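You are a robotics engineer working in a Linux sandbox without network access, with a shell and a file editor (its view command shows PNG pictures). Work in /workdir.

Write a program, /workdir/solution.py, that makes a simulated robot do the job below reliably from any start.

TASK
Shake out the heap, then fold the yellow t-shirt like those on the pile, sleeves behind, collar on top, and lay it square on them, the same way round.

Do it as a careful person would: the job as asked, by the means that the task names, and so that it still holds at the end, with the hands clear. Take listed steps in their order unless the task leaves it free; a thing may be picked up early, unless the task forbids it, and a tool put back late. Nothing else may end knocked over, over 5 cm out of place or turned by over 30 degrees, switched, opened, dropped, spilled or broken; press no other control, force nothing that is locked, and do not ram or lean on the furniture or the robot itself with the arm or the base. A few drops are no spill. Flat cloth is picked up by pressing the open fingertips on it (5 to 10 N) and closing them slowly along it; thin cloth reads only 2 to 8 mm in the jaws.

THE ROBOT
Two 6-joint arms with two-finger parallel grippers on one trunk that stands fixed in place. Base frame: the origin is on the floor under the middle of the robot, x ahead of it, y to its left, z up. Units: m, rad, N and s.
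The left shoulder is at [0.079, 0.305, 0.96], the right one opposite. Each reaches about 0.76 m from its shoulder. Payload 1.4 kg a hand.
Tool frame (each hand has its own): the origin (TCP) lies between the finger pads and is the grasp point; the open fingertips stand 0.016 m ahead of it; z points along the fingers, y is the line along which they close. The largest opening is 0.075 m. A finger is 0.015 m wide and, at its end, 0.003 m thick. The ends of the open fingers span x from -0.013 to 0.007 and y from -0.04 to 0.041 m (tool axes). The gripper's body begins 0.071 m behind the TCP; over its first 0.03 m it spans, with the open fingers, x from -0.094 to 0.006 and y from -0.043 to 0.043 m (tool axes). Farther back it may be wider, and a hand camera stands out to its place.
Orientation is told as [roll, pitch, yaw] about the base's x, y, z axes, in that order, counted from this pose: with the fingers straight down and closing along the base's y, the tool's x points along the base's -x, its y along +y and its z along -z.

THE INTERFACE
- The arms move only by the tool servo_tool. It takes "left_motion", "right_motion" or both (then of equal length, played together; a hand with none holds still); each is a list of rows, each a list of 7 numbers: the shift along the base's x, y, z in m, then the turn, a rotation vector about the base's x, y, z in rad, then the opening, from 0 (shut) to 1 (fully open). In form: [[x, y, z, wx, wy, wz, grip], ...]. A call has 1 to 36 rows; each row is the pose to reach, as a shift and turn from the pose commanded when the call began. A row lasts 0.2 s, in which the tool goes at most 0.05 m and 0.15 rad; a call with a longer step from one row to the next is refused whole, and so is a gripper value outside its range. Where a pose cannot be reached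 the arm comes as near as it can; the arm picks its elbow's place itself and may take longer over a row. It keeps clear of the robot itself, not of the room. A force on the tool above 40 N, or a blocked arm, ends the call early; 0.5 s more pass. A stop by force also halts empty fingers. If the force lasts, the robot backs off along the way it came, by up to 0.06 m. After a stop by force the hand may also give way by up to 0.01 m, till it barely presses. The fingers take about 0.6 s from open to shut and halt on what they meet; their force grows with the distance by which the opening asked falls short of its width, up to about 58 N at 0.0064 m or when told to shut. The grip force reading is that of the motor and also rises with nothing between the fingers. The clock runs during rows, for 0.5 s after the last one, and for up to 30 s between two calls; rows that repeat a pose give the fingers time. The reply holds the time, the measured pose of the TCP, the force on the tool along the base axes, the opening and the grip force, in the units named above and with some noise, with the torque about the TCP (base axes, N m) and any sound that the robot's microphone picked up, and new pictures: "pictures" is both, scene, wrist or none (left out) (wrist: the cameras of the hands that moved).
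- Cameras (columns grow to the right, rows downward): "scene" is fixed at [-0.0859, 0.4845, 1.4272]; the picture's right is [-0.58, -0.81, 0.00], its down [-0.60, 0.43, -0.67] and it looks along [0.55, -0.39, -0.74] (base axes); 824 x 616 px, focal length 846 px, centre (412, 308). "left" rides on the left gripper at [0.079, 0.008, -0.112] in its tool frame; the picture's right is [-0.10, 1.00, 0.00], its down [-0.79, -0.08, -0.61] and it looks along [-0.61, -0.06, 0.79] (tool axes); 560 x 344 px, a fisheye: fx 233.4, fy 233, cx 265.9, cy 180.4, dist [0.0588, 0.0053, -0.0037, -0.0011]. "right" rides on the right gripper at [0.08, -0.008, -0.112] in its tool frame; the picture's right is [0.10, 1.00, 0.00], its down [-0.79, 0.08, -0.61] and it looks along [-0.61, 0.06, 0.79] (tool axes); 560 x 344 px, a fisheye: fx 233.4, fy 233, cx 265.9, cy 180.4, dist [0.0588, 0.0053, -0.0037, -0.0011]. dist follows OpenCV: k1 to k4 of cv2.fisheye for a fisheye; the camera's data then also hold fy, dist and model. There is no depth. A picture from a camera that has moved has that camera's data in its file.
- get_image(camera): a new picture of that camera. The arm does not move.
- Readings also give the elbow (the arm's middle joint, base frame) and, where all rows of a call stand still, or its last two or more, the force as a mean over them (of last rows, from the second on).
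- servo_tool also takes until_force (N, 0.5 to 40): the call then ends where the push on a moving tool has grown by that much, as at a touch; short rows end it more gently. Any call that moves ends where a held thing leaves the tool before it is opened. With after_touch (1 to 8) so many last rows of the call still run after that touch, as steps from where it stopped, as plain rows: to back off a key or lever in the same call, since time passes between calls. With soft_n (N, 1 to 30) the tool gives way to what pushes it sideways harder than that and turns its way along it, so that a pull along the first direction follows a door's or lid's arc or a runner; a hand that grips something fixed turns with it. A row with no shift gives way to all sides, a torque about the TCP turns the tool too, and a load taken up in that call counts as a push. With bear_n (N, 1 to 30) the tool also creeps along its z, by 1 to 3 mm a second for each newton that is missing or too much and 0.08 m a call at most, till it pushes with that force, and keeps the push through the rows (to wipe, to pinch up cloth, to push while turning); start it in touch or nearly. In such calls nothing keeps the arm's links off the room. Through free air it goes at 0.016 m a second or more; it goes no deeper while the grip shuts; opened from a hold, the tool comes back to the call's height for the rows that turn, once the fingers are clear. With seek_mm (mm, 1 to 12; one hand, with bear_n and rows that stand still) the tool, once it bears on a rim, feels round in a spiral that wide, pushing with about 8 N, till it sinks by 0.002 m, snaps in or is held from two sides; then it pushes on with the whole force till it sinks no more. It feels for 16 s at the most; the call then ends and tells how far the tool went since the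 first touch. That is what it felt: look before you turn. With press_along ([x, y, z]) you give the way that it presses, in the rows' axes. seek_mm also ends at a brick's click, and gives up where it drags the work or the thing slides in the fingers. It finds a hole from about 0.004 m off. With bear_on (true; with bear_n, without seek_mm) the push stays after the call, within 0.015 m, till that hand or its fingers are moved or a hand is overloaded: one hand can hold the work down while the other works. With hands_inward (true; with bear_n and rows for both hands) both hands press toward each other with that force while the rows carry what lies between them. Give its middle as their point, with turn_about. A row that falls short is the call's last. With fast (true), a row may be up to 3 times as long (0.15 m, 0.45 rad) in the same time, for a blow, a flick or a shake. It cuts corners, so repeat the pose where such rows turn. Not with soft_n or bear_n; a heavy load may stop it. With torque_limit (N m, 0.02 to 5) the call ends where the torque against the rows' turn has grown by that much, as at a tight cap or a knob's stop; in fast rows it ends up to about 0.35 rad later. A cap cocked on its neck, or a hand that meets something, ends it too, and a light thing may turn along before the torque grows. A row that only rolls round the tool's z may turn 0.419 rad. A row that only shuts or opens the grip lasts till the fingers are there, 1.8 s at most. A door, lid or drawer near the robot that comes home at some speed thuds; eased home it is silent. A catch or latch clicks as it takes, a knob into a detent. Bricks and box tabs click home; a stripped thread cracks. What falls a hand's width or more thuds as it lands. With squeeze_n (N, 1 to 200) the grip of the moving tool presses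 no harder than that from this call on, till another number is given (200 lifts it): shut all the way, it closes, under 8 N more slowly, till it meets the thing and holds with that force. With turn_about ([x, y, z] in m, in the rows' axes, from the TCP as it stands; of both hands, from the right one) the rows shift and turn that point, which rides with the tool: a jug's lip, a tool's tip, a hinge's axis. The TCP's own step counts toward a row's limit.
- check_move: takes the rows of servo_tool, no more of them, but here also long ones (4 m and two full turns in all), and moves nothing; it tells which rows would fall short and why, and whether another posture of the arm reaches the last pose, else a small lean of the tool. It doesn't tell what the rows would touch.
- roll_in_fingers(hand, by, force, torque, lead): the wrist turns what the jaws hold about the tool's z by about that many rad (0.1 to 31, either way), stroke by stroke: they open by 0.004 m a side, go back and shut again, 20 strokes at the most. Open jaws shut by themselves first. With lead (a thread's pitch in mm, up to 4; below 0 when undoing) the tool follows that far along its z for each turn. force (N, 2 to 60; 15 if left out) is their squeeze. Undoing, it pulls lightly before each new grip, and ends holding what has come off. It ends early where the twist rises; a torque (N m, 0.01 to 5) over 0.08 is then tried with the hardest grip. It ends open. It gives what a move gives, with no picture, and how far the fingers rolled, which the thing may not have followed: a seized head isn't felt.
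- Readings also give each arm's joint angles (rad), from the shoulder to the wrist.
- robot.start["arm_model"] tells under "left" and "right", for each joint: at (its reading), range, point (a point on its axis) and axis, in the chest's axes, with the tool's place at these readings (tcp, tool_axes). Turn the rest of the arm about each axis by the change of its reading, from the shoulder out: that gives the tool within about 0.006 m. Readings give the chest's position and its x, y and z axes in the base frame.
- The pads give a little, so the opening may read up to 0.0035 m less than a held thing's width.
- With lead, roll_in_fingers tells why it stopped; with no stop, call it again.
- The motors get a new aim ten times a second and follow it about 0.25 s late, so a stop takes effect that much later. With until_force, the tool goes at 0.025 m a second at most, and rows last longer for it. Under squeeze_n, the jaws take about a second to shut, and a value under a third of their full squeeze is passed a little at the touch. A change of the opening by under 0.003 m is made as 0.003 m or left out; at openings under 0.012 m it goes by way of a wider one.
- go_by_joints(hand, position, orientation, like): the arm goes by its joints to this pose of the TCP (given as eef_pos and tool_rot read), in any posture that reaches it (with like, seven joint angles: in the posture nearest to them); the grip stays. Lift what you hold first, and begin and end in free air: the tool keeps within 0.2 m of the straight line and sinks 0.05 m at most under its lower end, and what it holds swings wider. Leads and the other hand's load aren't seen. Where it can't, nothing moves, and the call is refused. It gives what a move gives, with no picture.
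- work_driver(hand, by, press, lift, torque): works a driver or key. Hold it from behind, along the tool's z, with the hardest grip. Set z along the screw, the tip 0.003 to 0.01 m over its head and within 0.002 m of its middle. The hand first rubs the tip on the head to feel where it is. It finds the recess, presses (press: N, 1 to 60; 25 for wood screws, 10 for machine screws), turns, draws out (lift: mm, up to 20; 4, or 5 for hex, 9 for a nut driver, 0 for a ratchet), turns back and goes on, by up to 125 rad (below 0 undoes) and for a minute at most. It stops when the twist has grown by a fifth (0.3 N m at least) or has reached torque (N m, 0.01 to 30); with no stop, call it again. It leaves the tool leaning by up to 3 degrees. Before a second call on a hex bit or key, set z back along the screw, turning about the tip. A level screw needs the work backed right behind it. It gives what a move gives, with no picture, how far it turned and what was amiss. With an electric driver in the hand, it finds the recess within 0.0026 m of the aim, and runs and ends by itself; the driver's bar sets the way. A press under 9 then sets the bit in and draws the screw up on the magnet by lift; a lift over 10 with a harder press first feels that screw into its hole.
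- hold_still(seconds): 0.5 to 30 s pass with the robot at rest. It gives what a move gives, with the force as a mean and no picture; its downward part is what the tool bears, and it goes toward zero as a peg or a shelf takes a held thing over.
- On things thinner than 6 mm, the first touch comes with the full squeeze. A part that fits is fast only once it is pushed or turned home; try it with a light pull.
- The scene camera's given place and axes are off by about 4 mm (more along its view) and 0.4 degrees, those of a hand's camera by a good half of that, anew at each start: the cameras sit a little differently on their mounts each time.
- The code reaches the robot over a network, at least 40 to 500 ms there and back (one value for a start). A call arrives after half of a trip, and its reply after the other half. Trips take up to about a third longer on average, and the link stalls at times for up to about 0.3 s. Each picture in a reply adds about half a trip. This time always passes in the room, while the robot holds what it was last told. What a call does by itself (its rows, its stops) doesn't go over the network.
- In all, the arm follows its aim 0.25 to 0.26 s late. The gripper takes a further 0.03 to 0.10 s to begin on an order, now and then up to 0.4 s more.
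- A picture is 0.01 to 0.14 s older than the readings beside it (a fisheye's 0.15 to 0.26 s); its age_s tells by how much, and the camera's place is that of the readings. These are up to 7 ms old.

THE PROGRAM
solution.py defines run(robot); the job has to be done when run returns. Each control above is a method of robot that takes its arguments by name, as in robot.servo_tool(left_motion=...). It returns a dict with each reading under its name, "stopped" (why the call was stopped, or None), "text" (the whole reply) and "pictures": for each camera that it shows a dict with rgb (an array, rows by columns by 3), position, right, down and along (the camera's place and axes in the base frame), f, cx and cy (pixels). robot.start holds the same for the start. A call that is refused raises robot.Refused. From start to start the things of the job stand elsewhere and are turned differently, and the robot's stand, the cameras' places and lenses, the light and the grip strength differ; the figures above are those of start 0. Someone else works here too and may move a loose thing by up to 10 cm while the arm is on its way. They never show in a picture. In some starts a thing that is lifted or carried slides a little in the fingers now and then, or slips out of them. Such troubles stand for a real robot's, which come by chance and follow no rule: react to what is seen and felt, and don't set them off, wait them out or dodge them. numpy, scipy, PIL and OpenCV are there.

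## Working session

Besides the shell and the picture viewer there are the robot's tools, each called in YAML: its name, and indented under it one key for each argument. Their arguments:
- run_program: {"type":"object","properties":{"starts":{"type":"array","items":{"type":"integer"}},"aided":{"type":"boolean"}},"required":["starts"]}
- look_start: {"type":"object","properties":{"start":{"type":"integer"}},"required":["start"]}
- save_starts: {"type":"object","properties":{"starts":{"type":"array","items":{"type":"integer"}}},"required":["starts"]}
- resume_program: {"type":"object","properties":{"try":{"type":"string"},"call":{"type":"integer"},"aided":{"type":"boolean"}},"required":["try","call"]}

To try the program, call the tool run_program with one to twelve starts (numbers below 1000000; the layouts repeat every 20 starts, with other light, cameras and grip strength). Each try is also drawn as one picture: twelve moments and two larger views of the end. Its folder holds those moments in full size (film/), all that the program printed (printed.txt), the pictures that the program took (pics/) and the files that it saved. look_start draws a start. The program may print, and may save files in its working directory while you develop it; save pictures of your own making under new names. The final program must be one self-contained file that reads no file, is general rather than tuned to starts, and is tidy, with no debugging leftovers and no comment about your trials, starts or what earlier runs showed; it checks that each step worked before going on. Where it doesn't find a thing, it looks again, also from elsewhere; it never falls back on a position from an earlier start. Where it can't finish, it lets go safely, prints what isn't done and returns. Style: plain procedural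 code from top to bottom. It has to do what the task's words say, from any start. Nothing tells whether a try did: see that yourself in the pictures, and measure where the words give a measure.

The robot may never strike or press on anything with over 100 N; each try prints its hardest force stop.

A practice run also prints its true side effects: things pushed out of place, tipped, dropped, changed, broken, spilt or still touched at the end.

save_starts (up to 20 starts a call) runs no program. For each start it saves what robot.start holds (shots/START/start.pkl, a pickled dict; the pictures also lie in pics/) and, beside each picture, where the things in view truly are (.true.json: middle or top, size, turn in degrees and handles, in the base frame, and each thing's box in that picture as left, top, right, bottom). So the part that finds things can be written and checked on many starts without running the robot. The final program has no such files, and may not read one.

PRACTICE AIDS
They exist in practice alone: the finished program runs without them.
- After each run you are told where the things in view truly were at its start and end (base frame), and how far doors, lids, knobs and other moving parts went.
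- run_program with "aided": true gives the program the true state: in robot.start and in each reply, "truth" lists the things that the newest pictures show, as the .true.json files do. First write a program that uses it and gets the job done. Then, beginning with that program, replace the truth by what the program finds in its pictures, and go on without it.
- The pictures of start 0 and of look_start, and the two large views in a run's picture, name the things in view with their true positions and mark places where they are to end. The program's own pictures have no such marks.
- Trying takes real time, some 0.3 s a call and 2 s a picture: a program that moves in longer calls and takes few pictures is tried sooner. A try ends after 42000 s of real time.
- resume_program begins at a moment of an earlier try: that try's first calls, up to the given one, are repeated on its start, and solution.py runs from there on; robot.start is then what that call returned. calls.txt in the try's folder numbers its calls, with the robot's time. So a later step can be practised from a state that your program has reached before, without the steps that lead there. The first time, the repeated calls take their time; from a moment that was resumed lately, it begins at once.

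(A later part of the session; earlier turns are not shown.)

```bash
cd /workdir; cat dev/m4.py
```

```text
# ---------------------------------------------------------------- shaking out

def share_out(first, second):
    """Gives each of two grasps to the hand that can take it without the arms meeting; or None."""
    best = (0.05, None)
    for grasps in (dict(left=first, right=second), dict(left=second, right=first)):
        across = unit(grasps["left"][0] - grasps["right"][0])
        found = {h: stance(h, edge + 0.01 * heading(azimuth(h, edge)), way, 0.025, -0.15 * side * across)
                 for (h, (edge, way)), side in zip(grasps.items(), (1, -1))}
        if all(found.values()) and across[1] > 0:
            gap = clearance({h: v[:2] for h, v in found.items()})
            log("   room", gap)  #DEV
            if gap > best[0]:
                best = (gap, grasps)
    return best[1]


def nearest(tips, xy):
    return min(tips, key=lambda tip: norm(tip[0] - xy))[:2]


def lay_by_tip(view, tips, held, tried):
    """Hangs the shirt from one tip and draws it out in a strip, which has its farthest corner for its other end."""
    held = np.array(held if held else [view["outline"].mean(0)])

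    def cost(tip):
        edge, _, blunt = tip
        awkward = abs(norm(edge - BASE["left"][:2]) - 0.38) > 0.17
        return blunt - 0.5 * norm(held - edge).min() + 0.2 * awkward + sum(norm(xy - edge) < 0.04 for xy in tried)

    grasp = next(((edge, way) for edge, way, _ in sorted(tips, key=cost) if stance("left", edge, way, 0.033)), None)
    if not grasp:
        raise Trouble("the shirt is out of reach")
    tried.append(grasp[0])
    pinch(view, {"left": grasp}, 0.033, doubt=0.02)
    tried.clear()
    way = lay({"left": np.array([0.42, 0.6, 1.34])}, {"left": np.array([0.42, 0.07])})
    held = [fingertips("left")[:2]]
    release(["left"], 0.015 * way)
    return held


def take_pair(view, grasps, ends, bite=0.022):
    """Pinches with both hands, their wrists set against the turn that they will make on the way to the ends."""
    turn = wrap(bearing(ends["left"] - ends["right"]) - bearing(grasps["left"][0] - grasps["right"][0]))
    rolls = {h: (azimuth(h, ends[h]) - azimuth(h, grasps[h][0]) - turn) / 2 for h in HANDS}
    pinch(view, grasps, bite, lean=0.15, rolls=rolls)
    return norm(fingertips("left") - fingertips("right"))


def lay_by_pair(view, grasps, end):
    """Hangs the shirt from two tips and lays it away from the robot, so that what hung down lies near."""
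    top, end = np.array([0.26, 0.3, 1.21]), np.array(end)
    span = min(take_pair(view, grasps, both(end, 1.31, 0.45), 0.028) - 0.005, 0.46)
    way = lay(both(top, 1.31, span), both(end, 1.31, span))
    held = [fingertips(h)[:2] for h in HANDS]
    release(HANDS, 0.015 * way)
    return held


def lay_by_hem(view, grasps):
    """Hangs the shirt from its hem and lays it flat toward the robot."""
    top, end, span = np.array([0.67, 0.19, 1.23]), np.array([0.272, 0.305]), SHIRT_WIDTH - 0.035
    span = min(take_pair(view, grasps, both(end, 1.29, span)) + 0.04, span)
    way = lay(both(top, 1.29, span), both(end, 1.29, span))
    held = [fingertips(h)[:2] for h in HANDS]
    release(HANDS, 0.015 * way)
    return held


def change_hands(view, grasps):
    """Lays the hem down so that each hand can take the corner that the other one had."""
    top, end, span = np.array([0.33, 0.43, 1.2]), np.array([0.39, 0.3]), SHIRT_WIDTH - 0.035
    span = min(take_pair(view, grasps, both(end, 1.05, span)) + 0.02, span)
    way = lay(both(top, 1.1, span), both(end, 1.05, span))
    pivot = fingertips("right")[:2]
    release(["right"], 0.015 * way)
    play(parking())
    arc = [at(pivot + (span - 0.01) * heading(a), TABLE_Z + 0.035) for a in np.linspace(1.05, -0.8, 7)[1:]]
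    carry({"left": (arc[:-1], pose_at("left", arc[-1], turned_yaw("left", arc[-1], -1.85)))}, 0.035)
    held = [pivot, fingertips("left")[:2]]
    release(["left"], 0.015 * unit(arc[-1] - arc[-2])[:2])
    return held


def edge_near(view, xy, way):
    """A grasp on the edge that lies just behind xy."""
    u, w = local(view["outline"], (xy - 0.02 * way, way)).T
    return view["outline"][np.argmin(np.hypot(2 * u, w))], way


def lies_flat(view, frame, tries):
    patch = view["patch"]
    body = share(patch, frame, (-0.14, 0.14), (0.008, 0.36))
    corner = min(share(patch, frame, (s * 0.125, s * 0.145), (0.005, 0.025)) for s in (1, -1))
    length = min(ends_at(view, frame, s * 0.075)[1] for s in (1, -1))
    sleeve = min(share(patch, frame, (s * 0.165, s * 0.215), (0.22, 0.42)) for s in (1, -1))
    log("FLAT? body %.3f corner %.2f length %.3f sleeve %.2f" % (body, corner, length, sleeve), frame)  #DEV
    return body > 0.99 and corner > 0.7 and length > SHIRT_LENGTH - 0.03 and sleeve > (0.08 if tries < 3 else 0.02)


def choose_pair(tips, held, last):
    """Grasps at the two ends of a strip; or at the point that hung lowest and the held tip farthest from it."""
    if last == "tip":
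        far = max(tips, key=lambda tip: norm(tip[0] - held[0]))[:2]
        near = nearest(tips, held[0])
        log("   strip", norm(far[0] - near[0]))  #DEV
        return share_out(far, near) if norm(far[0] - near[0]) > 0.43 else None
    depths = [abs(local(tip[0], (held[0], unit(held[1] - held[0])))[0]) for tip in tips]
    peak = tips[np.argmax(depths)][:2]
    far = nearest(tips, max(held, key=lambda xy: norm(xy - peak[0])))
    log("   peak", max(depths), peak, far)  #DEV
    return share_out(peak, far) if max(depths) > 0.17 else None


def shake_out():
    """Lifts, shakes and lays the shirt until it lies flat on its front, hem near. Gives the view and the hem's frame."""
    moves, held, tried = [], [], []
    for _ in range(25):
        if S["reply"]["t"] > S["limit"]: raise SystemError("time cap")  #DEV
        last, hems = moves[-1] if moves else None, sum(move not in ("tip", "pair") for move in moves)
        try:
            view = overview("after_%s" % last, TABLE_Z + (0.004 if last == "hem" else 0.008))
            tips = find_tips(view)
            hem = find_hem(view, tips, 0.66 if last == "hem" else 0.8)
            printed = print_of(view, view["yellow"])[1]
            log("STATE", last, "hem", hem, "print", printed)  #DEV
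            grasps, move = None, "hem"
            if last == "change":
                grasps = share_out(*(edge_near(view, xy, left_of(unit(held[1] - held[0]))) for xy in held))
            elif hem:
                frame, width = hem
                squared = square_up(view, frame, (1, -1))
                if last == "hem" and printed < 0.0003 and lies_flat(view, squared, hems):
                    return view, squared
                corners = [(world([u, ends_at(view, frame, u)[0]], frame), frame[1])
                           for u in (width / 2 - 0.02, 0.02 - width / 2)]
                grasps = share_out(*corners) if hems < 5 else None
                if grasps and (printed > 0.002) != (grasps["right"] is corners[0]):
                    move = "change"
            if not grasps and (moves[-2:] == ["tip", "tip"] or last == "pair" and moves.count("pair") < 4):
                grasps, move = choose_pair(tips, held, last), "pair"
            if not grasps:
                move, moves = "tip", moves if last == "tip" else []
            log("MOVE", move)  #DEV
            if move == "tip":
                held = lay_by_tip(view, tips, held, tried)
            elif move == "pair":
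                held = lay_by_pair(view, grasps, (0.55, 0.187) if last == "tip" else (0.6, 0.21))
            else:
                held = lay_by_hem(view, grasps) if move == "hem" else change_hands(view, grasps)
            moves.append(move)
        except Trouble as trouble:
            print("While shaking out:", trouble)
            log("TROUBLE", trouble)  #DEV
            let_go()
            moves += ["failed"] * 2
    raise Trouble("the shirt would not lie flat")


# ---------------------------------------------------------------- folding

def fold_in(view, frame, side, point, to_along, crease):
    """Turns a point of the shirt's edge over onto its back, so that the side comes to the width of the pile."""
    inward = -side * left_of(frame[1])
    bite = pinch(view, {"left": (world(point, frame), inward)})
    move = max(2 * (abs(point[0]) - bite - crease), 0.06) * inward + (to_along - point[1]) * frame[1]
    steps = [(norm(move) * (1 - math.cos(a)) / 2, 0.4 * norm(move) * math.sin(a) + 0.016 * a / np.pi)
             for a in np.linspace(0, np.pi, 7)[1:]]
    turn_over(["left"], unit(move), steps, 0.6, 0.03)
    release(["left"], 0.01 * inward)


def fold_side(view, frame, side):
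    """Folds one side onto the back: the hem's corner, the sleeve, then whatever still sticks out."""
    flat = (view, frame)
    level = np.clip(outermost(view, frame, side, (0.22, 0.44))[1], 0.29, 0.35)
    for _ in range(6):
        corner, sleeve, widest = (outermost(view, frame, side, along) for along in ((0.012, 0.035), (0.2, 0.44), (0.02, 0.44)))
        log("WIDTHS", side, np.array([side * outermost(view, frame, side, (w - 0.01, w + 0.01))[0] for w in (0.025, 0.1, 0.2, 0.3, 0.37)]), "corner", corner, "sleeve", sleeve, "widest", widest)  #DEV
        if side * corner[0] > 0.125:
            point, to_along, crease = np.array([corner[0], 0.028]), 0.043, 0.087
            log("MOVE corner", side, point)  #DEV
        elif side * sleeve[0] > 0.16:
            point, to_along, crease = sleeve, level + 0.01, 0.0785
            log("MOVE sleeve", side, point)  #DEV
        elif side * widest[0] > 0.125:
            point, to_along, crease = widest, widest[1], 0.0785
            log("MOVE tuck", side, point)  #DEV
        else:
            return view, frame
        try:
            fold_in(view, frame, side, point, to_along, crease)
        except Trouble as trouble:
            print("While folding a side:", trouble)
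            log("TROUBLE", trouble)  #DEV
            let_go()
        view = overview("side")
        frame = follow(*flat, view, side)
        S["frame"] = frame  #DEV
    raise Trouble("a side would not stay folded")


def near_corners(view, frame):
    """Grasps for both hands at the near end of the narrow shirt."""
    start = ends_at(view, frame, 0)[0]
    sides = np.array([outermost(view, frame, s, (start, start + 0.05))[0] for s in (1, -1)])
    half = np.clip((sides[0] - sides[1]) / 2 - 0.02, 0.068, 0.08)
    return {h: (world([u, ends_at(view, frame, u)[0]], frame), frame[1])
            for h, u in zip(HANDS, sides.mean() + np.array([half, -half]))}


def fold_in_half(view, frame):
    """Folds the hem onto the shoulders. Lifting it first draws the shirt nearer."""
    log("MOVE half")  #DEV
    pinch(view, near_corners(view, frame), 0.026, lean=0.3)
    turn_over(HANDS, frame[1], [(0, 0.15), (0.09, 0.16), (0.18, 0.14), (0.24, 0.08), (0.27, 0.022)], 0.3, 0.04)
    release(HANDS, 0.01 * frame[1])
    view = overview("half", TABLE_Z + 0.015)
    places = local(view["outline"], frame)
    size = np.ptp(places, axis=0)
    log("HALF", size, places.min(0), places.max(0))  #DEV
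    if np.any(np.abs(size - [FOLDED_WIDTH, FOLDED_LENGTH]) > 0.06):
        raise Trouble("the fold came out askew")
    return view, (world(places.min(0) + [size[0] / 2, 0], frame), frame[1]), size


def turn_face_up(view, frame):
    """Lifts the folded shirt by its fold and lays it down on its other side."""
    log("MOVE flip")  #DEV
    pinch(view, near_corners(view, frame), 0.03, lean=0.3, doubt=0.02)
    now = {h: measured(h) for h in HANDS}
    across = (now["left"][0] - now["right"][0])[:2]
    up, down = {}, {}
    for h, side in zip(HANDS, (1, -1)):
        y = 0.24 + side * (norm(across) / 2 + 0.002)
        yaw = split(now[h][1])[0] + np.pi / 2 - bearing(across)
        up[h] = ([now[h][0] + at(0.05 * frame[1], 0.13), now[h][0] + at(0.03 * frame[1], 0.23)],
                 pose_at(h, np.array([0.25, y, 0.985]), yaw, (0, -0.3 * side)))
        down[h] = ([np.array([0.34, y, 0.915]), np.array([0.46, y, 0.805])], pose_at(h, np.array([0.51, y, 0.772]), yaw, (-0.4, -0.3 * side)))
    carry(up, 0.04)
    carry(down, 0.03)
    release(HANDS, (0.01, 0), 0.03, (0.035, 0))


# ---------------------------------------------------------------- stacking

def pile_in(cam):
    return find_folded(read_view([cam], PILE_Z - 0.01), "pale")


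def find_pile():
    """Finds the pile from above, then measures its place from close by. Gives the picture from above."""
    for spin in (1.7, 2.1, 1.3, 0.9, 1.7):
        cam = look(spin, "pile")
        pile = pile_in(cam)
        if pile and abs(spin - spin_for(pile[0])) > 0.3:
            cam = look(spin_for(pile[0]), "pile")
            pile = pile_in(cam)
        if not pile:
            continue
        hover = pose_at("left", at(pile[0] - 0.04 * pile[1], PILE_Z + 0.08), bearing(pile[1]) + np.pi / 2)
        play({"left": swing("left", hover, 0.1)}, rest=2)
        close = colours(from_above(picture("left", "pileclose"), PILE_Z - 0.008))
        score, S["pile"] = fit_folded((close["pale"] | close["blue"]) * 1.0 - close["wood"], [pile], 0.04)
        log("PILE", pile, "close", S["pile"], score, "true", S.get("true pile"))  #DEV
        if score > 0.3:
            return cam
    raise Trouble("the pile is not to be seen")


def tow_path(start, way, pile):
    """The fingers' path and heading that bring the shirt, trailing behind them, round and straight onto the pile."""
    trail, count = 0.1, 70
    first = bearing(way)
    last = first + 2 + wrap(bearing(-pile[1]) - first - 2)
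    goal = pile[0] - 0.1 * pile[1]

    def unroll(x):
        angles = np.interp(np.linspace(0, 1, count), np.linspace(0, 1, len(x) + 1), [first, *x[1:], last])
        ways = heading(angles)
        tail = start - trail * way + (np.cumsum(ways, 0) - way) * x[0] / (count - 1)
        return tail + trail * ways, angles, np.linspace(x[0], 0, count)

    def faults(x):
        path, angles, left = unroll(x)
        flank = path - 0.05 * heading(angles) + 0.11 * left_of(heading(angles))
        return np.concatenate([
            200 * (path[-1] - goal), [x[0]],
            0.3 * np.diff(angles) / math.sqrt(x[0] / count),
            (angles - last) * np.interp(left, [0.08, 0.18, 0.28], [5, 1, 0]),
            40 * np.maximum(norm(path - BASE["left"][:2]) - 0.63, 0),
            20 * np.maximum(0.03 - off_pile(flank, pile), 0) * np.interp(left, [0.25, 0.35], [0, 1])])

    guess = [1.3 * norm(goal - start) + 0.1, *np.linspace(first, last, 16)[1:-1]]
    return unroll(least_squares(faults, guess, bounds=([0.02] + [-np.inf] * 14, np.inf)).x)


def tow(way, pile):
    """Draws the held shirt over the table to the pile's collar, and its front high over the pile's edge.

    The hand bears most of the weight there, or the shirt would drag the pile along.
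    """
    path, angles, left = tow_path(fingertips("left")[:2], way, pile)
    heights = np.interp(off_pile(path, pile), [0, 0.025, 0.06, 0.1], [TOW_Z, TOW_Z - 0.015, 0.795, TABLE_Z + 0.015])
    poses = [S["origin"]["left"]]
    yaws = split(poses[0][1])[0] + angles - angles[0]
    for xy, yaw, z in list(zip(path, yaws, heights))[1:max(2, np.sum(left > 0.15))]:
        p, R = pose_at("left", at(xy, z + 0.016), yaw, 0.7 * split(poses[-1][1])[1])
        poses.append((p - 0.016 * (UP + R[:, 2]), R))
    move_held(into_rows({"left": poses}, 0, 0.03), rest=1)


def side_error(pile, width):
    """How far the trailing shirt lies to the left of the pile, by their right edges, which are under the camera."""
    close = colours(from_above(picture("left", "towing"), PILE_Z))
    tip = local(fingertips("left")[:2], pile)[1]

    def reach(colour, along):
        strip = np.stack(np.meshgrid(np.arange(-0.135, -0.04, 0.001), np.linspace(*along, 30)), -1)
        cloth = sample(close[colour], world(strip, pile)) > 0.5
        return np.median(np.where(cloth, -strip[..., 0], 0).max(1))

    below, above = reach("pale", (-0.085, tip - 0.04)), reach("yellow", (tip + 0.02, tip + 0.1))
    log("EDGES", below, above, local(fingertips("left")[:2], pile))  #DEV
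    if abs(below - FOLDED_WIDTH / 2) > 0.025:
        below = FOLDED_WIDTH / 2
    return np.clip(below - above + (width - FOLDED_WIDTH) / 2 - 0.006, -0.03, 0.03) if above else 0.0


def set_down(pile, size, bite):
    """Draws the shirt's tail steeply up the pile's edge, so that it does not drag, and lowers the shirt about it."""
    across = local(fingertips("left")[:2], pile)[0] / 2 - side_error(pile, size[0])
    length = (FOLDED_LENGTH + size[1]) / 2 + 0.018 - bite
    arc = [(length - slack) * heading(angle) for slack, angle in ((0.06, 0.8), (0.014, 0.76), (0.011, 0.56), (0.006, 0.35), (-0.002, 0.15))]
    places = [at(world([across, FOLDED_LENGTH / 2 - gone], pile), PILE_Z + height + 0.016) for gone, height in arc]
    yaw = split(measured("left")[1])[0]
    while not allowed("left", places[-1], posed(yaw, (0, 0))) and norm(places[-1] - places[-2]) > 0.02:
        places[-1] = places[-1] + 0.002 * at(pile[1], 0.5)
    for place in places[:-1] * S.get("steps", 0):  #DEV
        carry({"left": ([], pose_at("left", place, yaw, slack=0))}, 0.03)  #DEV
        snap("left", "towing"); snap("scene", "towing")  #DEV
    if S.get("steps"): places = places[-1:]  #DEV
    carry({"left": (places[:-1], pose_at("left", places[-1], yaw, slack=0))}, 0.03)
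    snap("left", "laid")  #DEV
    beyond = places[-1] - at(0.03 * pile[1], 0)
    release(["left"], opening=0.025, sweep=-0.025 * pile[1] * allowed("left", beyond, posed(yaw, (0, 0))))


def stack(size):
    """Draws the folded shirt by its fold onto the pile and checks how it lies there."""
    above = find_pile()
    place, collar, spin = np.array([0.43, 0.24]), np.pi, 0.0
    for _ in range(4):
        view = overview("flipped", ground(place) + 0.015, spin)
        folded = find_folded(view, "yellow", collar + np.arange(-1, 1.01, 0.1))
        if not folded:
            raise Trouble("the folded shirt does not show its front")
        pile = pile_in(above)
        log("FINAL", local(folded[0], pile), wrap(bearing(folded[1]) - bearing(pile[1])), S.get("truth"), S.get("true pile"))  #DEV
        if norm(folded[0] - pile[0]) < 0.04:
            return np.abs([f(local(view["outline"], pile), 0) for f in (np.min, np.max)]) - np.array([FOLDED_WIDTH, FOLDED_LENGTH]) / 2
        log("MOVE tow")  #DEV
        edge = world([0, ends_at(view, folded, 0)[0]], folded)
        roll = wrap(bearing(folded[1]) + np.pi / 2 - azimuth("left", edge))
        try:
            bite = pinch(view, {"left": (edge, folded[1])}, 0.052, rolls={"left": roll}, doubt=0.02)
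            snap("left", "pinched")  #DEV
            tow(-folded[1], S["pile"])
            snap("scene", "towing")  #DEV
            set_down(S["pile"], size, bite)
        except Trouble as trouble:
            print("While stacking:", trouble)
            log("TROUBLE", trouble)  #DEV
            let_go()
        snap("left", "released")  #DEV
        snap("scene", "released")  #DEV
        collar = split(measured("left")[1])[0] - np.pi / 2
        place = fingertips("left")[:2] + 0.1 * heading(collar)
        spin = spin_for(pile[0] if norm(place - pile[0]) < 0.1 else place)
    raise Trouble("the folded shirt would not go onto the pile")


def run(robot):
    S.update(robot=robot, reply=robot.start, grip={h: 1.0 for h in HANDS}, pile=None,
             weight=np.eye(3) / 0.05 ** 2, evidence=np.zeros(3))
    S["origin"] = {h: measured(h) for h in HANDS}
    S["limit"] = 320  #DEV
    for _ in range(1):
        try:
            view, frame = shake_out()
            for side in (1, -1):
                view, frame = fold_side(view, frame, side)
            view, frame, size = fold_in_half(view, frame)
            turn_face_up(view, frame)
            gaps = stack(size)
            log("GAPS", gaps)  #DEV
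            return
        except Trouble as trouble:
            print("Starting over:", trouble)
            log("TROUBLE", trouble)  #DEV
            let_go()
        except Exception as e:  #DEV
            import traceback  #DEV
            log(traceback.format_exc())  #DEV
            print(repr(e))  #DEV
            return  #DEV
    print("The shirt is not folded and stacked.")
```

```bash
cd /workdir; ls runs | tail -20; cat dev/story.py; cat dev/mk.sh; cat dev/big.py; cat dev/shapes.py
```

```text
021_start21
021_start22
021_start23
022_start21
023_start21
024_start21
025_start21
026_start21
027_start24
027_start25
027_start26
027_start27
027_start28
027_start29
027_start30
027_start31
027_start32
027_start34
027_start37
027_start39
import sys,re
for d in sys.argv[1:]:
    t=0; out=[]
    for l in open(d+'/log.txt'):
        m=re.match(r'  t=([\d.]+)',l)
        if m: t=float(m[1]); continue
        l=re.sub(r'array\(|np\.float\d+','',l.strip())
        if l.startswith('MOVE'): out.append('%d:%s'%(t,l.split()[1]))
        elif l.startswith('EMPTY'): out.append('E'+''.join(h[0] for h in re.findall('left|right',l)))
        elif l.startswith('TROUBLE'): out.append('!(%s)'%l[8:].replace('a move was ','').replace('stopped: stopped in ','')[:48])
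        elif l.startswith('FLAT'): out.append('[%s]'%' '.join(l.split()[2:9:2]))
        elif l.startswith('STATE') and 'hem None' not in l: out.append('H%s'%('+' if float(l.split()[-1])>0.002 else '-' if float(l.split()[-1])<0.0003 else '?'))
        elif l.startswith(('HALF','FINAL','CHECK')): out.append(l[:70])
        elif 'Error' in l and 'raise' not in l: out.append(l[:60])
    print(d.split('_')[-1],' '.join(out),'| end %d'%t)
#!/bin/bash
cd /workdir/dev; f=""; for n in m1 m2 devlog m3 m4 "$@"; do f="$f $n.py"; done; cat $f > ../solution.py
"""big.py cols scale files: rectified, contrast-stretched lookout views of the folding area"""
import sys; sys.path.insert(0,'/workdir/dev')
from lib2 import *
m=load('m1','m2',quiet=True); ims=[]
cols,scale=int(sys.argv[1]),float(sys.argv[2]); fs=sys.argv[3:]
for f in fs:
    d=shot(f); cam=cam_of(m,d)
    xs=np.arange(0.74,0.17,-0.002/scale); ys=np.arange(0.53,-0.02,-0.002/scale)
    X,Y=np.meshgrid(xs,ys,indexing='ij'); P=np.dstack([X,Y,np.full(X.shape,0.748)])
    P=(P-cam['tcp'])@m.rot(cam['axes']@d['eps'])+cam['tcp']
    pix=m.project(cam,P).astype(np.float32)
    top=cv2.remap(cam['rgb'],pix[...,0],pix[...,1],cv2.INTER_CUBIC)
    g=top.astype(np.float32); y=m.colours(top)['yellow']; lum=g[...,:2].mean(-1)
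    mean=cv2.GaussianBlur(lum*y,(0,0),25*scale)/(cv2.GaussianBlur(y*1.0,(0,0),25*scale)+1e-6)
    e=np.clip(170+(cv2.GaussianBlur(lum,(0,0),0.5*scale)/(mean+1)-1)*420,0,255)
    im=np.where(y[...,None],e[...,None]*[0.25,0.9,1.0],top[...,::-1]*0.6).astype(np.uint8)
    ims.append(im)
cv2.imwrite('/workdir/view/a.png',mont(ims,cols,None,[name(f) for f in fs]))
import sys; sys.path.insert(0,'/workdir/dev')
from lib2 import *
m=load('m1','m2',quiet='-v' not in sys.argv); ims=[]
args=[a for a in sys.argv[1:] if a!='-v']
cols,scale=int(args[0]),float(args[1]); fs=args[2:]
for f in fs:
    d=shot(f); cam=cam_of(m,d); v=m.read_view([cam],0.744)
    im=v['top'][...,::-1].copy()
    if len(v['outline']):
        m.log(name(f))
        tips=m.find_tips(v); hem=m.find_hem(v,tips,0.8)
        for p,w,b in tips: cv2.line(im,px(p),px(p-0.02*w),(255,255,255),1)
        if hem:
            fr=m.square_up(v,hem[0],(1,-1)); box(m,im,fr,0.155,0,0.425,(0,0,255))
    t=truth_of(d); 
    if t:
        for i,k in enumerate(t['own_corners']+[t['neck']]): cv2.circle(im,px(k),2,(0,0,255),-1)
    im=crop(im,0.12,0.82,-0.12,0.68,scale)
    if t:
        for i,k in enumerate(t['own_corners']+[t['neck']]): cv2.putText(im,'0123N'[i],(int((0.68-k[1])/0.002*scale)+3,int((0.82-k[0])/0.002*scale)),0,0.4,(255,0,0),1)
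    ims.append(im)
cv2.imwrite('/workdir/view/a.png',mont(ims,cols,None,[name(f) for f in fs]))
```

```bash
cd /workdir; python3 dev/story.py runs/027_start25 runs/027_start29 runs/027_start30; ls runs/027_start25
```

```text
start25 4:tip 42:tip 78:pair 113:pair H- 152:hem H+ 192:change H- 236:hem 278:tip 312:tip SystemError: time cap | end 337
start29 3:tip 40:tip 70:pair 102:pair H- 133:hem H+ 164:change H- 207:hem 247:tip 279:tip 314:pair SystemError: time cap | end 342
start30 3:tip 28:tip 56:pair 84:pair H- 115:hem H+ 146:change H- 186:hem 220:tip 253:tip 281:pair 310:pair SystemError: time cap | end 336
calls.txt
film
film.png
log.txt
pics
printed.txt
shot_001_004_left_after_None.pkl
shot_002_009_left_hover.pkl
shot_003_011_left_hover.pkl
shot_004_030_scene_hang.pkl
shot_005_042_left_after_tip.pkl
shot_006_047_left_hover.pkl
shot_007_064_scene_hang.pkl
shot_008_076_left_after_tip.pkl
shot_009_078_left_more.pkl
shot_010_084_left_hover.pkl
shot_011_084_right_hover.pkl
shot_012_102_scene_hang.pkl
shot_013_113_left_after_pair.pkl
shot_014_117_left_hover.pkl
shot_015_117_right_hover.pkl
shot_016_138_scene_hang.pkl
shot_017_149_left_after_pair.pkl
shot_018_152_left_more.pkl
shot_019_157_left_hover.pkl
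shot_020_157_right_hover.pkl
shot_021_179_scene_hang.pkl
shot_022_189_left_after_hem.pkl
shot_023_192_left_more.pkl
shot_024_197_left_hover.pkl
shot_025_197_right_hover.pkl
shot_026_216_scene_hang.pkl
shot_027_236_left_after_change.pkl
shot_028_242_left_hover.pkl
shot_029_242_right_hover.pkl
shot_030_263_scene_hang.pkl
shot_031_275_left_after_hem.pkl
shot_032_278_left_more.pkl
shot_033_283_left_hover.pkl
shot_034_300_scene_hang.pkl
shot_035_312_left_after_tip.pkl
shot_036_317_left_hover.pkl
shot_037_329_scene_hang.pkl
solution.py
```

```bash
cd /workdir; python3 dev/shapes.py 4 1.1 $(for s in 25 29 30; do ls runs/027_start$s/shot_*after_hem.pkl | head -1;  ls runs/027_start$s/shot_*after_change.pkl; ls runs/027_start$s/shot_*after_hem.pkl | tail -1; ls runs/027_start$s/shot_*after_tip.pkl | tail -1; done)
```

```text
(no output)
```

View /workdir/view/a.png

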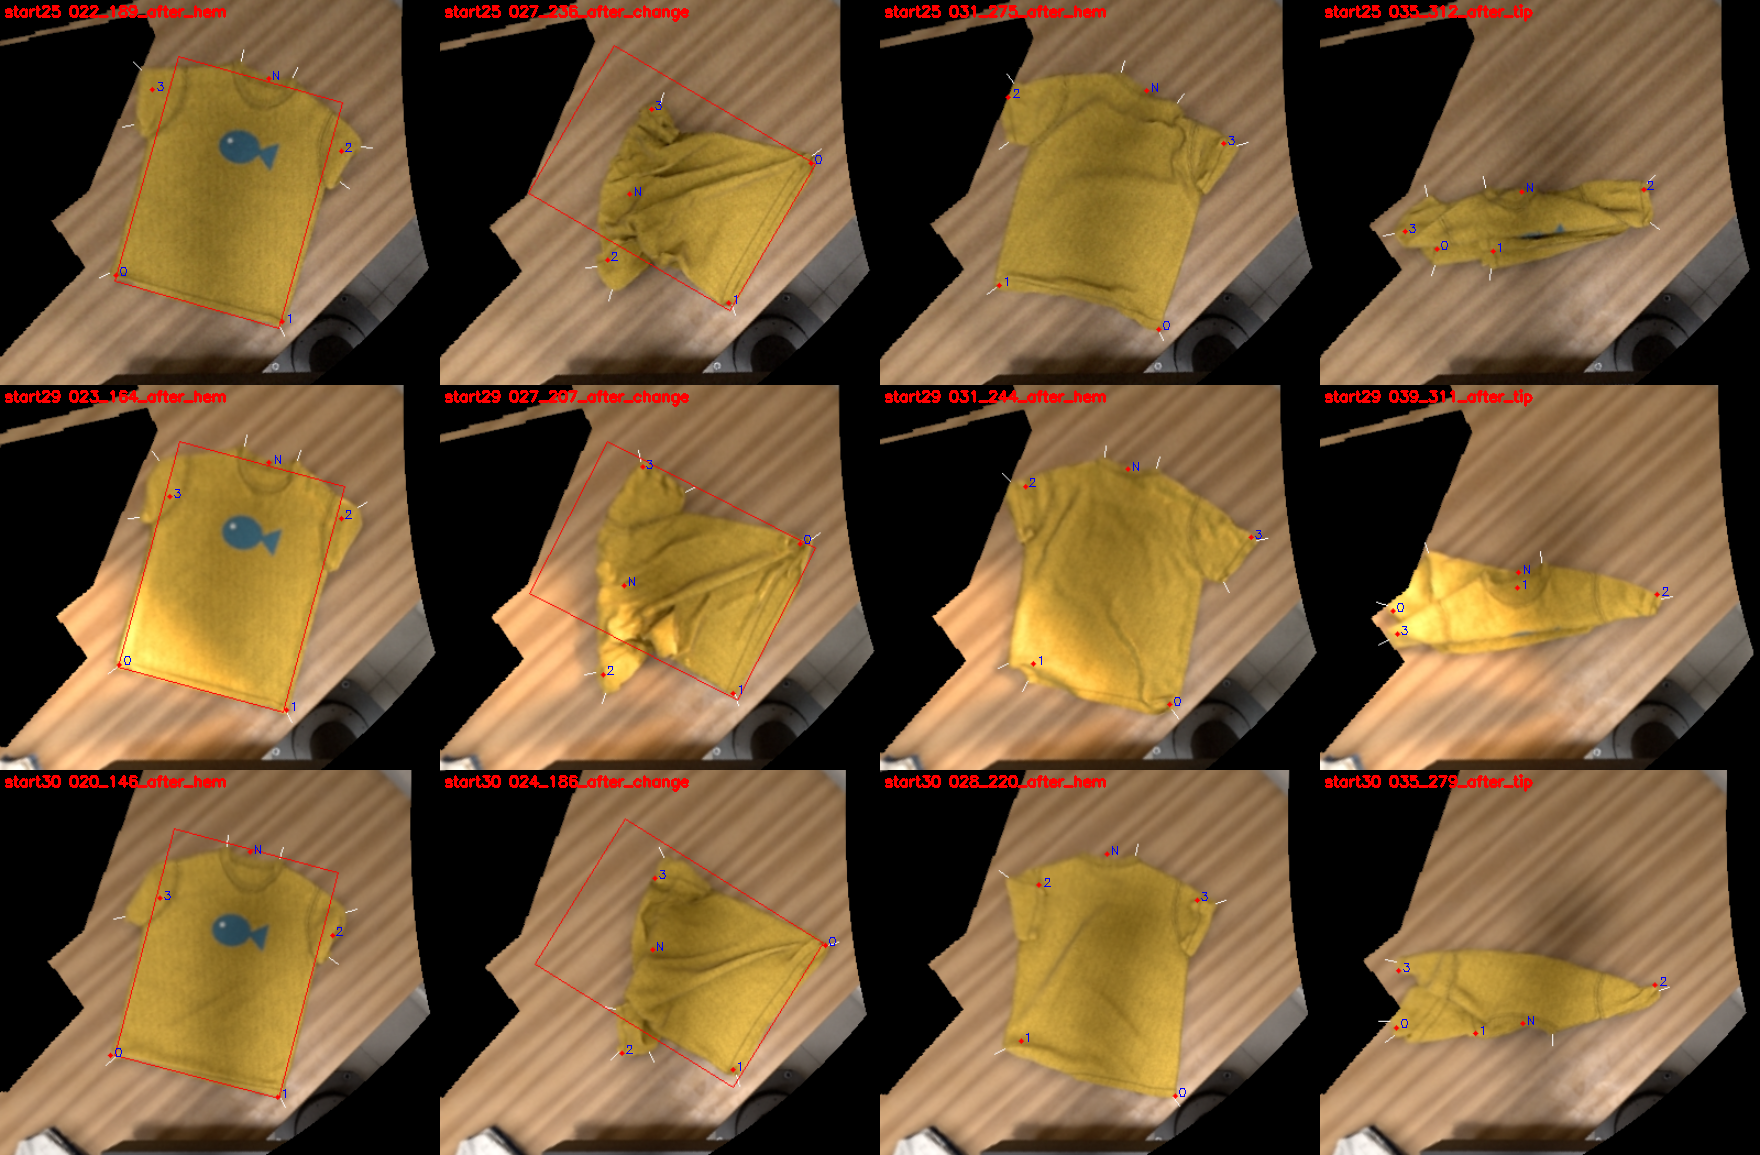

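```bash
cd /workdir; for s in 25 29 30; do echo == $s; grep -v "^  t=" runs/027_start$s/log.txt | awk '/MOVE change/{f=1} f' | grep -v folded | cut -c1-260 | head -34; done
```

```text
== 25
MOVE change
PINCH left (array([0.31 , 0.463]), array([ 0.955, -0.296])) (1.2641704300113703, array([ 0.044, -0.16 ])) r 0.295 opening 0.040
PINCH right (array([0.23, 0.19]), array([ 0.955, -0.296])) (1.2799762009757216, array([0.147, 0.175])) r 0.517 opening 0.052
shift left [-0.002  0.002] agree 0.99
shift right [0.002 0.002] agree 0.96
eps [-0.014  0.059  0.008]
SNAP 26 hang scene [[0.411, 0.564, 1.186], [0.249, 0.31, 1.172], [0.262, 0.336, 0.847], [0.427, 0.569, 0.833]] [0.336, 0.435, 0.769] 0.14 1.204
SNAP 27 after_change left [[0.522, 0.004, 0.755], [0.268, 0.153, 0.756], [0.346, 0.375, 0.753], [0.62, 0.295, 0.748]] [0.465, 0.334, 0.742] 0.59 0.798
   hem? [0.534 0.002] [0.264 0.15 ] score 1.20 body 1.00 straight 0.52 beside 0.00 width 0.308 seam 0.057
   hem? [0.264 0.15 ] [0.334 0.392] score 0.36 body 0.93 straight 0.18 beside 0.03 width 0.252 seam -0.002
   hem? [0.622 0.266] [0.534 0.002] score 0.29 body 0.99 straight 0.47 beside 0.57 width 0.278 seam -0.003
   hem? [0.628 0.298] [0.534 0.002] score 0.71 body 1.00 straight 0.54 beside 0.04 width 0.311 seam -0.006
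STATE change hem ((array([0.399, 0.076]), array([0.481, 0.877])), np.float64(0.3079025819963191)) print 0.0
   room 0.08181217158036504
MOVE hem
PINCH left (array([0.272, 0.142]), array([0.705, 0.709])) (-0.7855671515815945, array([0.113, 0.014])) r 0.262 opening 0.040
PINCH right (array([0.51, 0.  ]), array([0.705, 0.709])) (2.449687696293113, array([ 0.219, -0.064])) r 0.543 opening 0.040
shift left [ 0.002 -0.014] agree 0.97
shift right [-0.    -0.002] agree 0.96
eps [-0.016  0.06   0.003]
SNAP 30 hang scene [[0.635, 0.058, 1.22], [0.718, 0.336, 1.217], [0.753, 0.31, 0.871], [0.676, 0.052, 0.898]] [0.647, 0.171, 0.82] 0.15 1.249
SNAP 31 after_hem left [[0.221, 0.171, 0.744], [0.301, 0.461, 0.75], [0.643, 0.445, 0.748], [0.557, 0.054, 0.765]] [0.653, 0.194, 0.743] 0.89 0.775
SNAP 32 more left [[0.221, 0.171, 0.744], [0.301, 0.461, 0.75], [0.643, 0.445, 0.748], [0.557, 0.054, 0.765]] [0.653, 0.194, 0.743] 0.89 0.775
   hem? [0.218 0.172] [0.296 0.468] score 0.64 body 1.00 straight 0.32 beside 0.00 width 0.306 seam -0.015
   hem? [0.296 0.468] [0.644 0.472] score 0.43 body 0.92 straight 0.17 beside 0.10 width 0.348 seam -0.005
   hem? [0.296 0.468] [0.56  0.446] score 0.06 body 0.99 straight 0.39 beside 0.91 width 0.265 seam -0.003
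   hem? [0.644 0.472] [0.688 0.24 ] score 0.06 body 0.98 straight 0.18 beside 0.51 width 0.236 seam -0.005
   hem? [0.688 0.24 ] [0.554 0.03 ] score 0.26 body 1.00 straight 0.91 beside 0.60 width 0.249 seam -0.008
STATE hem hem None print 0.0
MOVE tip
PINCH left (array([0.56 , 0.446]), array([ 0.619, -0.786])) (0.6764565793945213, array([0.22, 0.06])) r 0.522 opening 0.051
shift left [ 0.004 -0.002] agree 0.96
eps [-0.015  0.059  0.003]
SNAP 34 hang scene [[0.383, 0.492, 0.89], [0.485, 0.627, 1.035], [0.481, 0.607, 1.286], [0.449, 0.534, 0.88]] [0.478, 0.537, 1.089] 0.11 1.337
== 29
MOVE change
PINCH left (array([0.3  , 0.447]), array([ 0.966, -0.257])) (1.3042835866054157, array([ 0.05 , -0.158])) r 0.279 opening 0.040
PINCH right (array([0.227, 0.178]), array([ 0.966, -0.257])) (1.3200893575697674, array([0.14, 0.18])) r 0.506 opening 0.065
shift left [-0.002 -0.002] agree 0.97
shift right [0.002 0.004] agree 0.99
eps [-0.02   0.08  -0.009]
SNAP 26 hang scene [[0.394, 0.58, 1.189], [0.261, 0.307, 1.175], [0.242, 0.328, 0.825], [0.385, 0.601, 0.839]] [0.316, 0.458, 0.762] 0.14 1.2
SNAP 27 after_change left [[0.531, 0.024, 0.77], [0.259, 0.145, 0.751], [0.293, 0.383, 0.743], [0.669, 0.311, 0.749]] [0.455, 0.344, 0.742] 0.67 0.784
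   hem? [0.538 0.006] [0.258 0.14 ] score 0.83 body 1.00 straight 0.26 beside 0.00 width 0.310 seam 0.009
   hem? [0.258 0.14 ] [0.296 0.394] score 0.24 body 0.89 straight 0.13 beside 0.15 width 0.257 seam -0.003
   hem? [0.678 0.312] [0.538 0.006] score 0.58 body 0.95 straight 0.27 beside 0.00 width 0.337 seam -0.003
   hem? [0.624 0.232] [0.538 0.006] score -0.04 body 0.99 straight 0.28 beside 0.90 width 0.242 seam 0.001
STATE change hem ((array([0.398, 0.073]), array([0.432, 0.902])), np.float64(0.3104126286090822)) print 0.0
   room 0.08661450082600872
MOVE hem
PINCH left (array([0.276, 0.18 ]), array([0.703, 0.712])) (-0.7854415952547575, array([ 0.163, -0.035])) r 0.245 opening 0.040
PINCH right (array([0.502, 0.01 ]), array([0.703, 0.712])) (2.452974391648289, array([ 0.219, -0.063])) r 0.542 opening 0.040
shift left [ 0.002 -0.012] agree 0.95
shift right [-0.002  0.006] agree 0.95
eps [-0.022  0.081 -0.014]
SNAP 30 hang scene [[0.646, 0.058, 1.227], [0.714, 0.309, 1.187], [0.782, 0.338, 0.899], [0.71, 0.064, 0.901]] [0.712, 0.183, 0.833] 0.14 1.249
SNAP 31 after_hem left [[0.237, 0.152, 0.761], [0.312, 0.4, 0.742], [0.635, 0.415, 0.754], [0.541, 0.004, 0.748]] [0.665, 0.228, 0.743] 0.93 0.764
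SNAP 32 more left [[0.237, 0.152, 0.761], [0.312, 0.4, 0.742], [0.635, 0.415, 0.754], [0.541, 0.004, 0.748]] [0.665, 0.228, 0.743] 0.93 0.764
   hem? [ 0.536 -0.006] [0.228 0.148] score 0.43 body 0.94 straight 0.28 beside 0.16 width 0.344 seam -0.002
   hem? [0.628 0.456] [0.668 0.176] score 0.11 body 0.89 straight 0.10 beside 0.55 width 0.283 seam -0.001
   hem? [0.312 0.446] [0.628 0.456] score 0.42 body 0.98 straight 0.17 beside 0.33 width 0.316 seam -0.008
   hem? [0.46  0.054] [0.228 0.148] score 0.04 body 0.99 straight 0.40 beside 0.90 width 0.250 seam 0.005
   hem? [0.228 0.148] [0.312 0.446] score 0.55 body 0.98 straight 0.02 beside 0.00 width 0.310 seam -0.006
   hem? [0.228 0.148] [0.28 0.41] score 0.36 body 1.00 straight 0.42 beside 0.39 width 0.267 seam -0.001
   hem? [0.688 0.27 ] [ 0.536 -0.006] score 0.23 body 0.94 straight 0.19 beside 0.55 width 0.315 seam -0.003
STATE hem hem None print 0.0
MOVE tip
PINCH left (array([0.46 , 0.054]), array([0.884, 0.468])) (-1.0840866376419935, array([0.08 , 0.042])) r 0.470 opening 0.051
shift left [-0.   -0.01] agree 0.94
== 30
MOVE change
PINCH left (array([0.294, 0.45 ]), array([ 0.972, -0.233])) (1.3289367939352321, array([ 0.054, -0.157])) r 0.276 opening 0.040
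PINCH right (array([0.229, 0.189]), array([ 0.972, -0.233])) (1.3447425648995834, array([0.135, 0.184])) r 0.517 opening 0.052
shift left [ 0.004 -0.01 ] agree 0.98
shift right [-0.     0.008] agree 0.98
eps [ 0.001 -0.028 -0.035]
SNAP 23 hang scene [[0.393, 0.586, 1.218], [0.257, 0.331, 1.178], [0.229, 0.3, 0.86], [0.355, 0.61, 0.894]] [0.293, 0.493, 0.807] 0.16 1.225
SNAP 24 after_change left [[0.5, -0.021, 0.765], [0.273, 0.146, 0.756], [0.304, 0.348, 0.743], [0.623, 0.288, 0.762]] [0.492, 0.293, 0.741] 0.62 0.789
   hem? [ 0.498 -0.026] [0.266 0.138] score 0.91 body 1.00 straight 0.92 beside 0.00 width 0.284 seam 0.008
   hem? [0.658 0.27 ] [ 0.498 -0.026] score 0.78 body 1.00 straight 0.85 beside 0.00 width 0.336 seam -0.008
   hem? [0.384 0.36 ] [0.658 0.27 ] score 0.37 body 1.00 straight 0.36 beside 0.46 width 0.288 seam -0.006
STATE change hem ((array([0.382, 0.056]), array([0.577, 0.817])), np.float64(0.2841126537132762)) print 0.0
   room 0.08430717351643255
MOVE hem
PINCH left (array([0.292, 0.192]), array([0.708, 0.706])) (-0.7935876217549253, array([ 0.162, -0.036])) r 0.254 opening 0.040
PINCH right (array([ 0.466, -0.012]), array([0.708, 0.706])) (2.360634136112472, array([-0.036,  0.162])) r 0.499 opening 0.040
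shift left [-0.004  0.012] agree 0.98
shift right [ 0.008 -0.   ] agree 0.97
eps [ 0.001 -0.028 -0.032]
SNAP 27 hang scene [[0.639, 0.053, 1.203], [0.704, 0.318, 1.192], [0.768, 0.292, 0.953], [0.712, 0.028, 0.896]] [0.757, 0.237, 0.861] 0.21 1.248
SNAP 28 after_hem left [[0.226, 0.143, 0.744], [0.327, 0.423, 0.742], [0.609, 0.389, 0.756], [0.583, 0.102, 0.764]] [0.667, 0.266, 0.744] 0.87 0.775
   hem? [0.224 0.146] [0.312 0.452] score 0.64 body 1.00 straight 0.31 beside 0.00 width 0.318 seam -0.010
   hem? [0.624 0.446] [0.664 0.214] score 0.12 body 1.00 straight 0.33 beside 0.56 width 0.235 seam -0.003
   hem? [0.312 0.452] [0.624 0.446] score 0.66 body 1.00 straight 0.35 beside 0.13 width 0.312 seam -0.003
STATE hem hem None print 0.0
MOVE tip
PINCH left (array([0.224, 0.146]), array([0.799, 0.602])) (-0.9189629432670361, array([-0.013,  0.166])) r 0.222 opening 0.051
shift left [-0.     0.012] agree 0.99
eps [ 0.001 -0.029 -0.031]
SNAP 30 hang scene [[0.424, 0.604, 1.358], [0.396, 0.6, 1.065], [0.478, 0.714, 0.863], [0.426, 0.596, 1.011]] [0.46, 0.697, 0.93] 0.11 1.361
SNAP 31 after_tip left [[0.433, 0.062, 0.749], [0.372, 0.318, 0.744], [0.492, 0.569, 0.741], [0.465, 0.328, 0.741]] [0.485, 0.484, 0.742] 0.44 0.787
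SNAP 32 more left [[0.433, 0.062, 0.749], [0.372, 0.318, 0.744], [0.492, 0.569, 0.741], [0.465, 0.328, 0.741]] [0.485, 0.484, 0.742] 0.44 0.787
STATE tip hem None print 0.0
MOVE tip
```

```bash
cd /workdir; python3 dev/story.py runs/027_start{24,26,27,28,31,32,34,37,39}; python3 dev/shapes.py 6 0.8 $(for s in 28 39; do ls runs/027_start$s/shot_*after_*.pkl; done)
```

```text
start24 3:tip 31:tip 57:pair El 92:pair H- 121:hem H- [1.000 0.82 0.406 0.14] 154:corner 172:sleeve 195:corner 220:sleeve 242:half HALF [0.182 0.241] [-0.1    0.137] [0.083 0.379] 267:flip FINAL [-0.455 -0.202] 2.150319299849764 {'name': 'yellow t-shirt', 'ce 301:tow FINAL [-0.004 -0.007] -0.1499732655715622 {'name': 'yellow t-shirt', ' | end 335
start26 3:tip 36:tip 63:pair 92:pair H- 122:hem H- [1.000 1.00 0.412 0.24] 152:corner 175:sleeve 197:corner 222:sleeve 243:half !(the shirt's edge is out of reach) | end 250
start27 3:tip 33:tip 61:pair 93:pair !(the shirt slipped out of the fingers) 123:tip 151:tip 179:pair 210:pair 239:pair H- 270:hem El H- [1.000 1.00 0.403 0.06] 311:hem SystemError: time cap | end 340
start28 3:tip 37:tip 71:pair H- 103:pair El H- 143:pair H- 176:pair 210:tip 253:tip 289:tip 321:pair SystemError: time cap | end 349
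start31 3:tip 37:tip 64:pair 100:pair H- 130:hem H- [1.000 1.00 0.421 0.19] 161:corner 185:sleeve 206:corner 228:sleeve 251:half HALF [0.194 0.252] [-0.112  0.137] [0.082 0.388] 272:flip FINAL [-0.484 -0.037] 2.3106929596902184 {'name': 'yellow t-shirt', 'c 305:tow FINAL [-0.001  0.008] 0.021112149373218703 {'name': 'yellow t-shirt',  | end 338
start32 3:tip 38:tip 66:pair 95:pair H- 132:hem H- [1.000 1.00 0.424 0.41] 167:corner 191:sleeve El 216:corner 238:sleeve 261:half !(the shirt's edge is out of reach) | end 268
start34 3:tip 34:tip 62:tip 91:tip H- 117:hem 148:tip 175:tip 206:pair 233:pair H- 261:hem H- [1.000 1.00 0.421 0.28] 292:corner 315:sleeve 337:corner 361:sleeve 384:half HALF [0.198 0.252] [-0.092  0.135] [0.106 0.387] 409:flip !(the shirt's edge is out of reach) | end 409
start37 4:tip 37:tip 65:pair 100:pair 133:pair 165:pair H- 199:hem H- [1.000 1.00 0.419 0.35] 232:corner 256:sleeve 278:corner 305:sleeve 323:half HALF [0.196 0.248] [-0.107  0.135] [0.089 0.383] 351:flip !(the shirt's edge is out of reach) | end 351
start39 4:tip 29:tip 57:pair 88:pair H- 116:tip 150:tip 183:pair H? 209:pair 241:pair !(the shirt's edge is out of reach) 252:tip 281:tip 315:pair SystemError: time cap | end 342
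```

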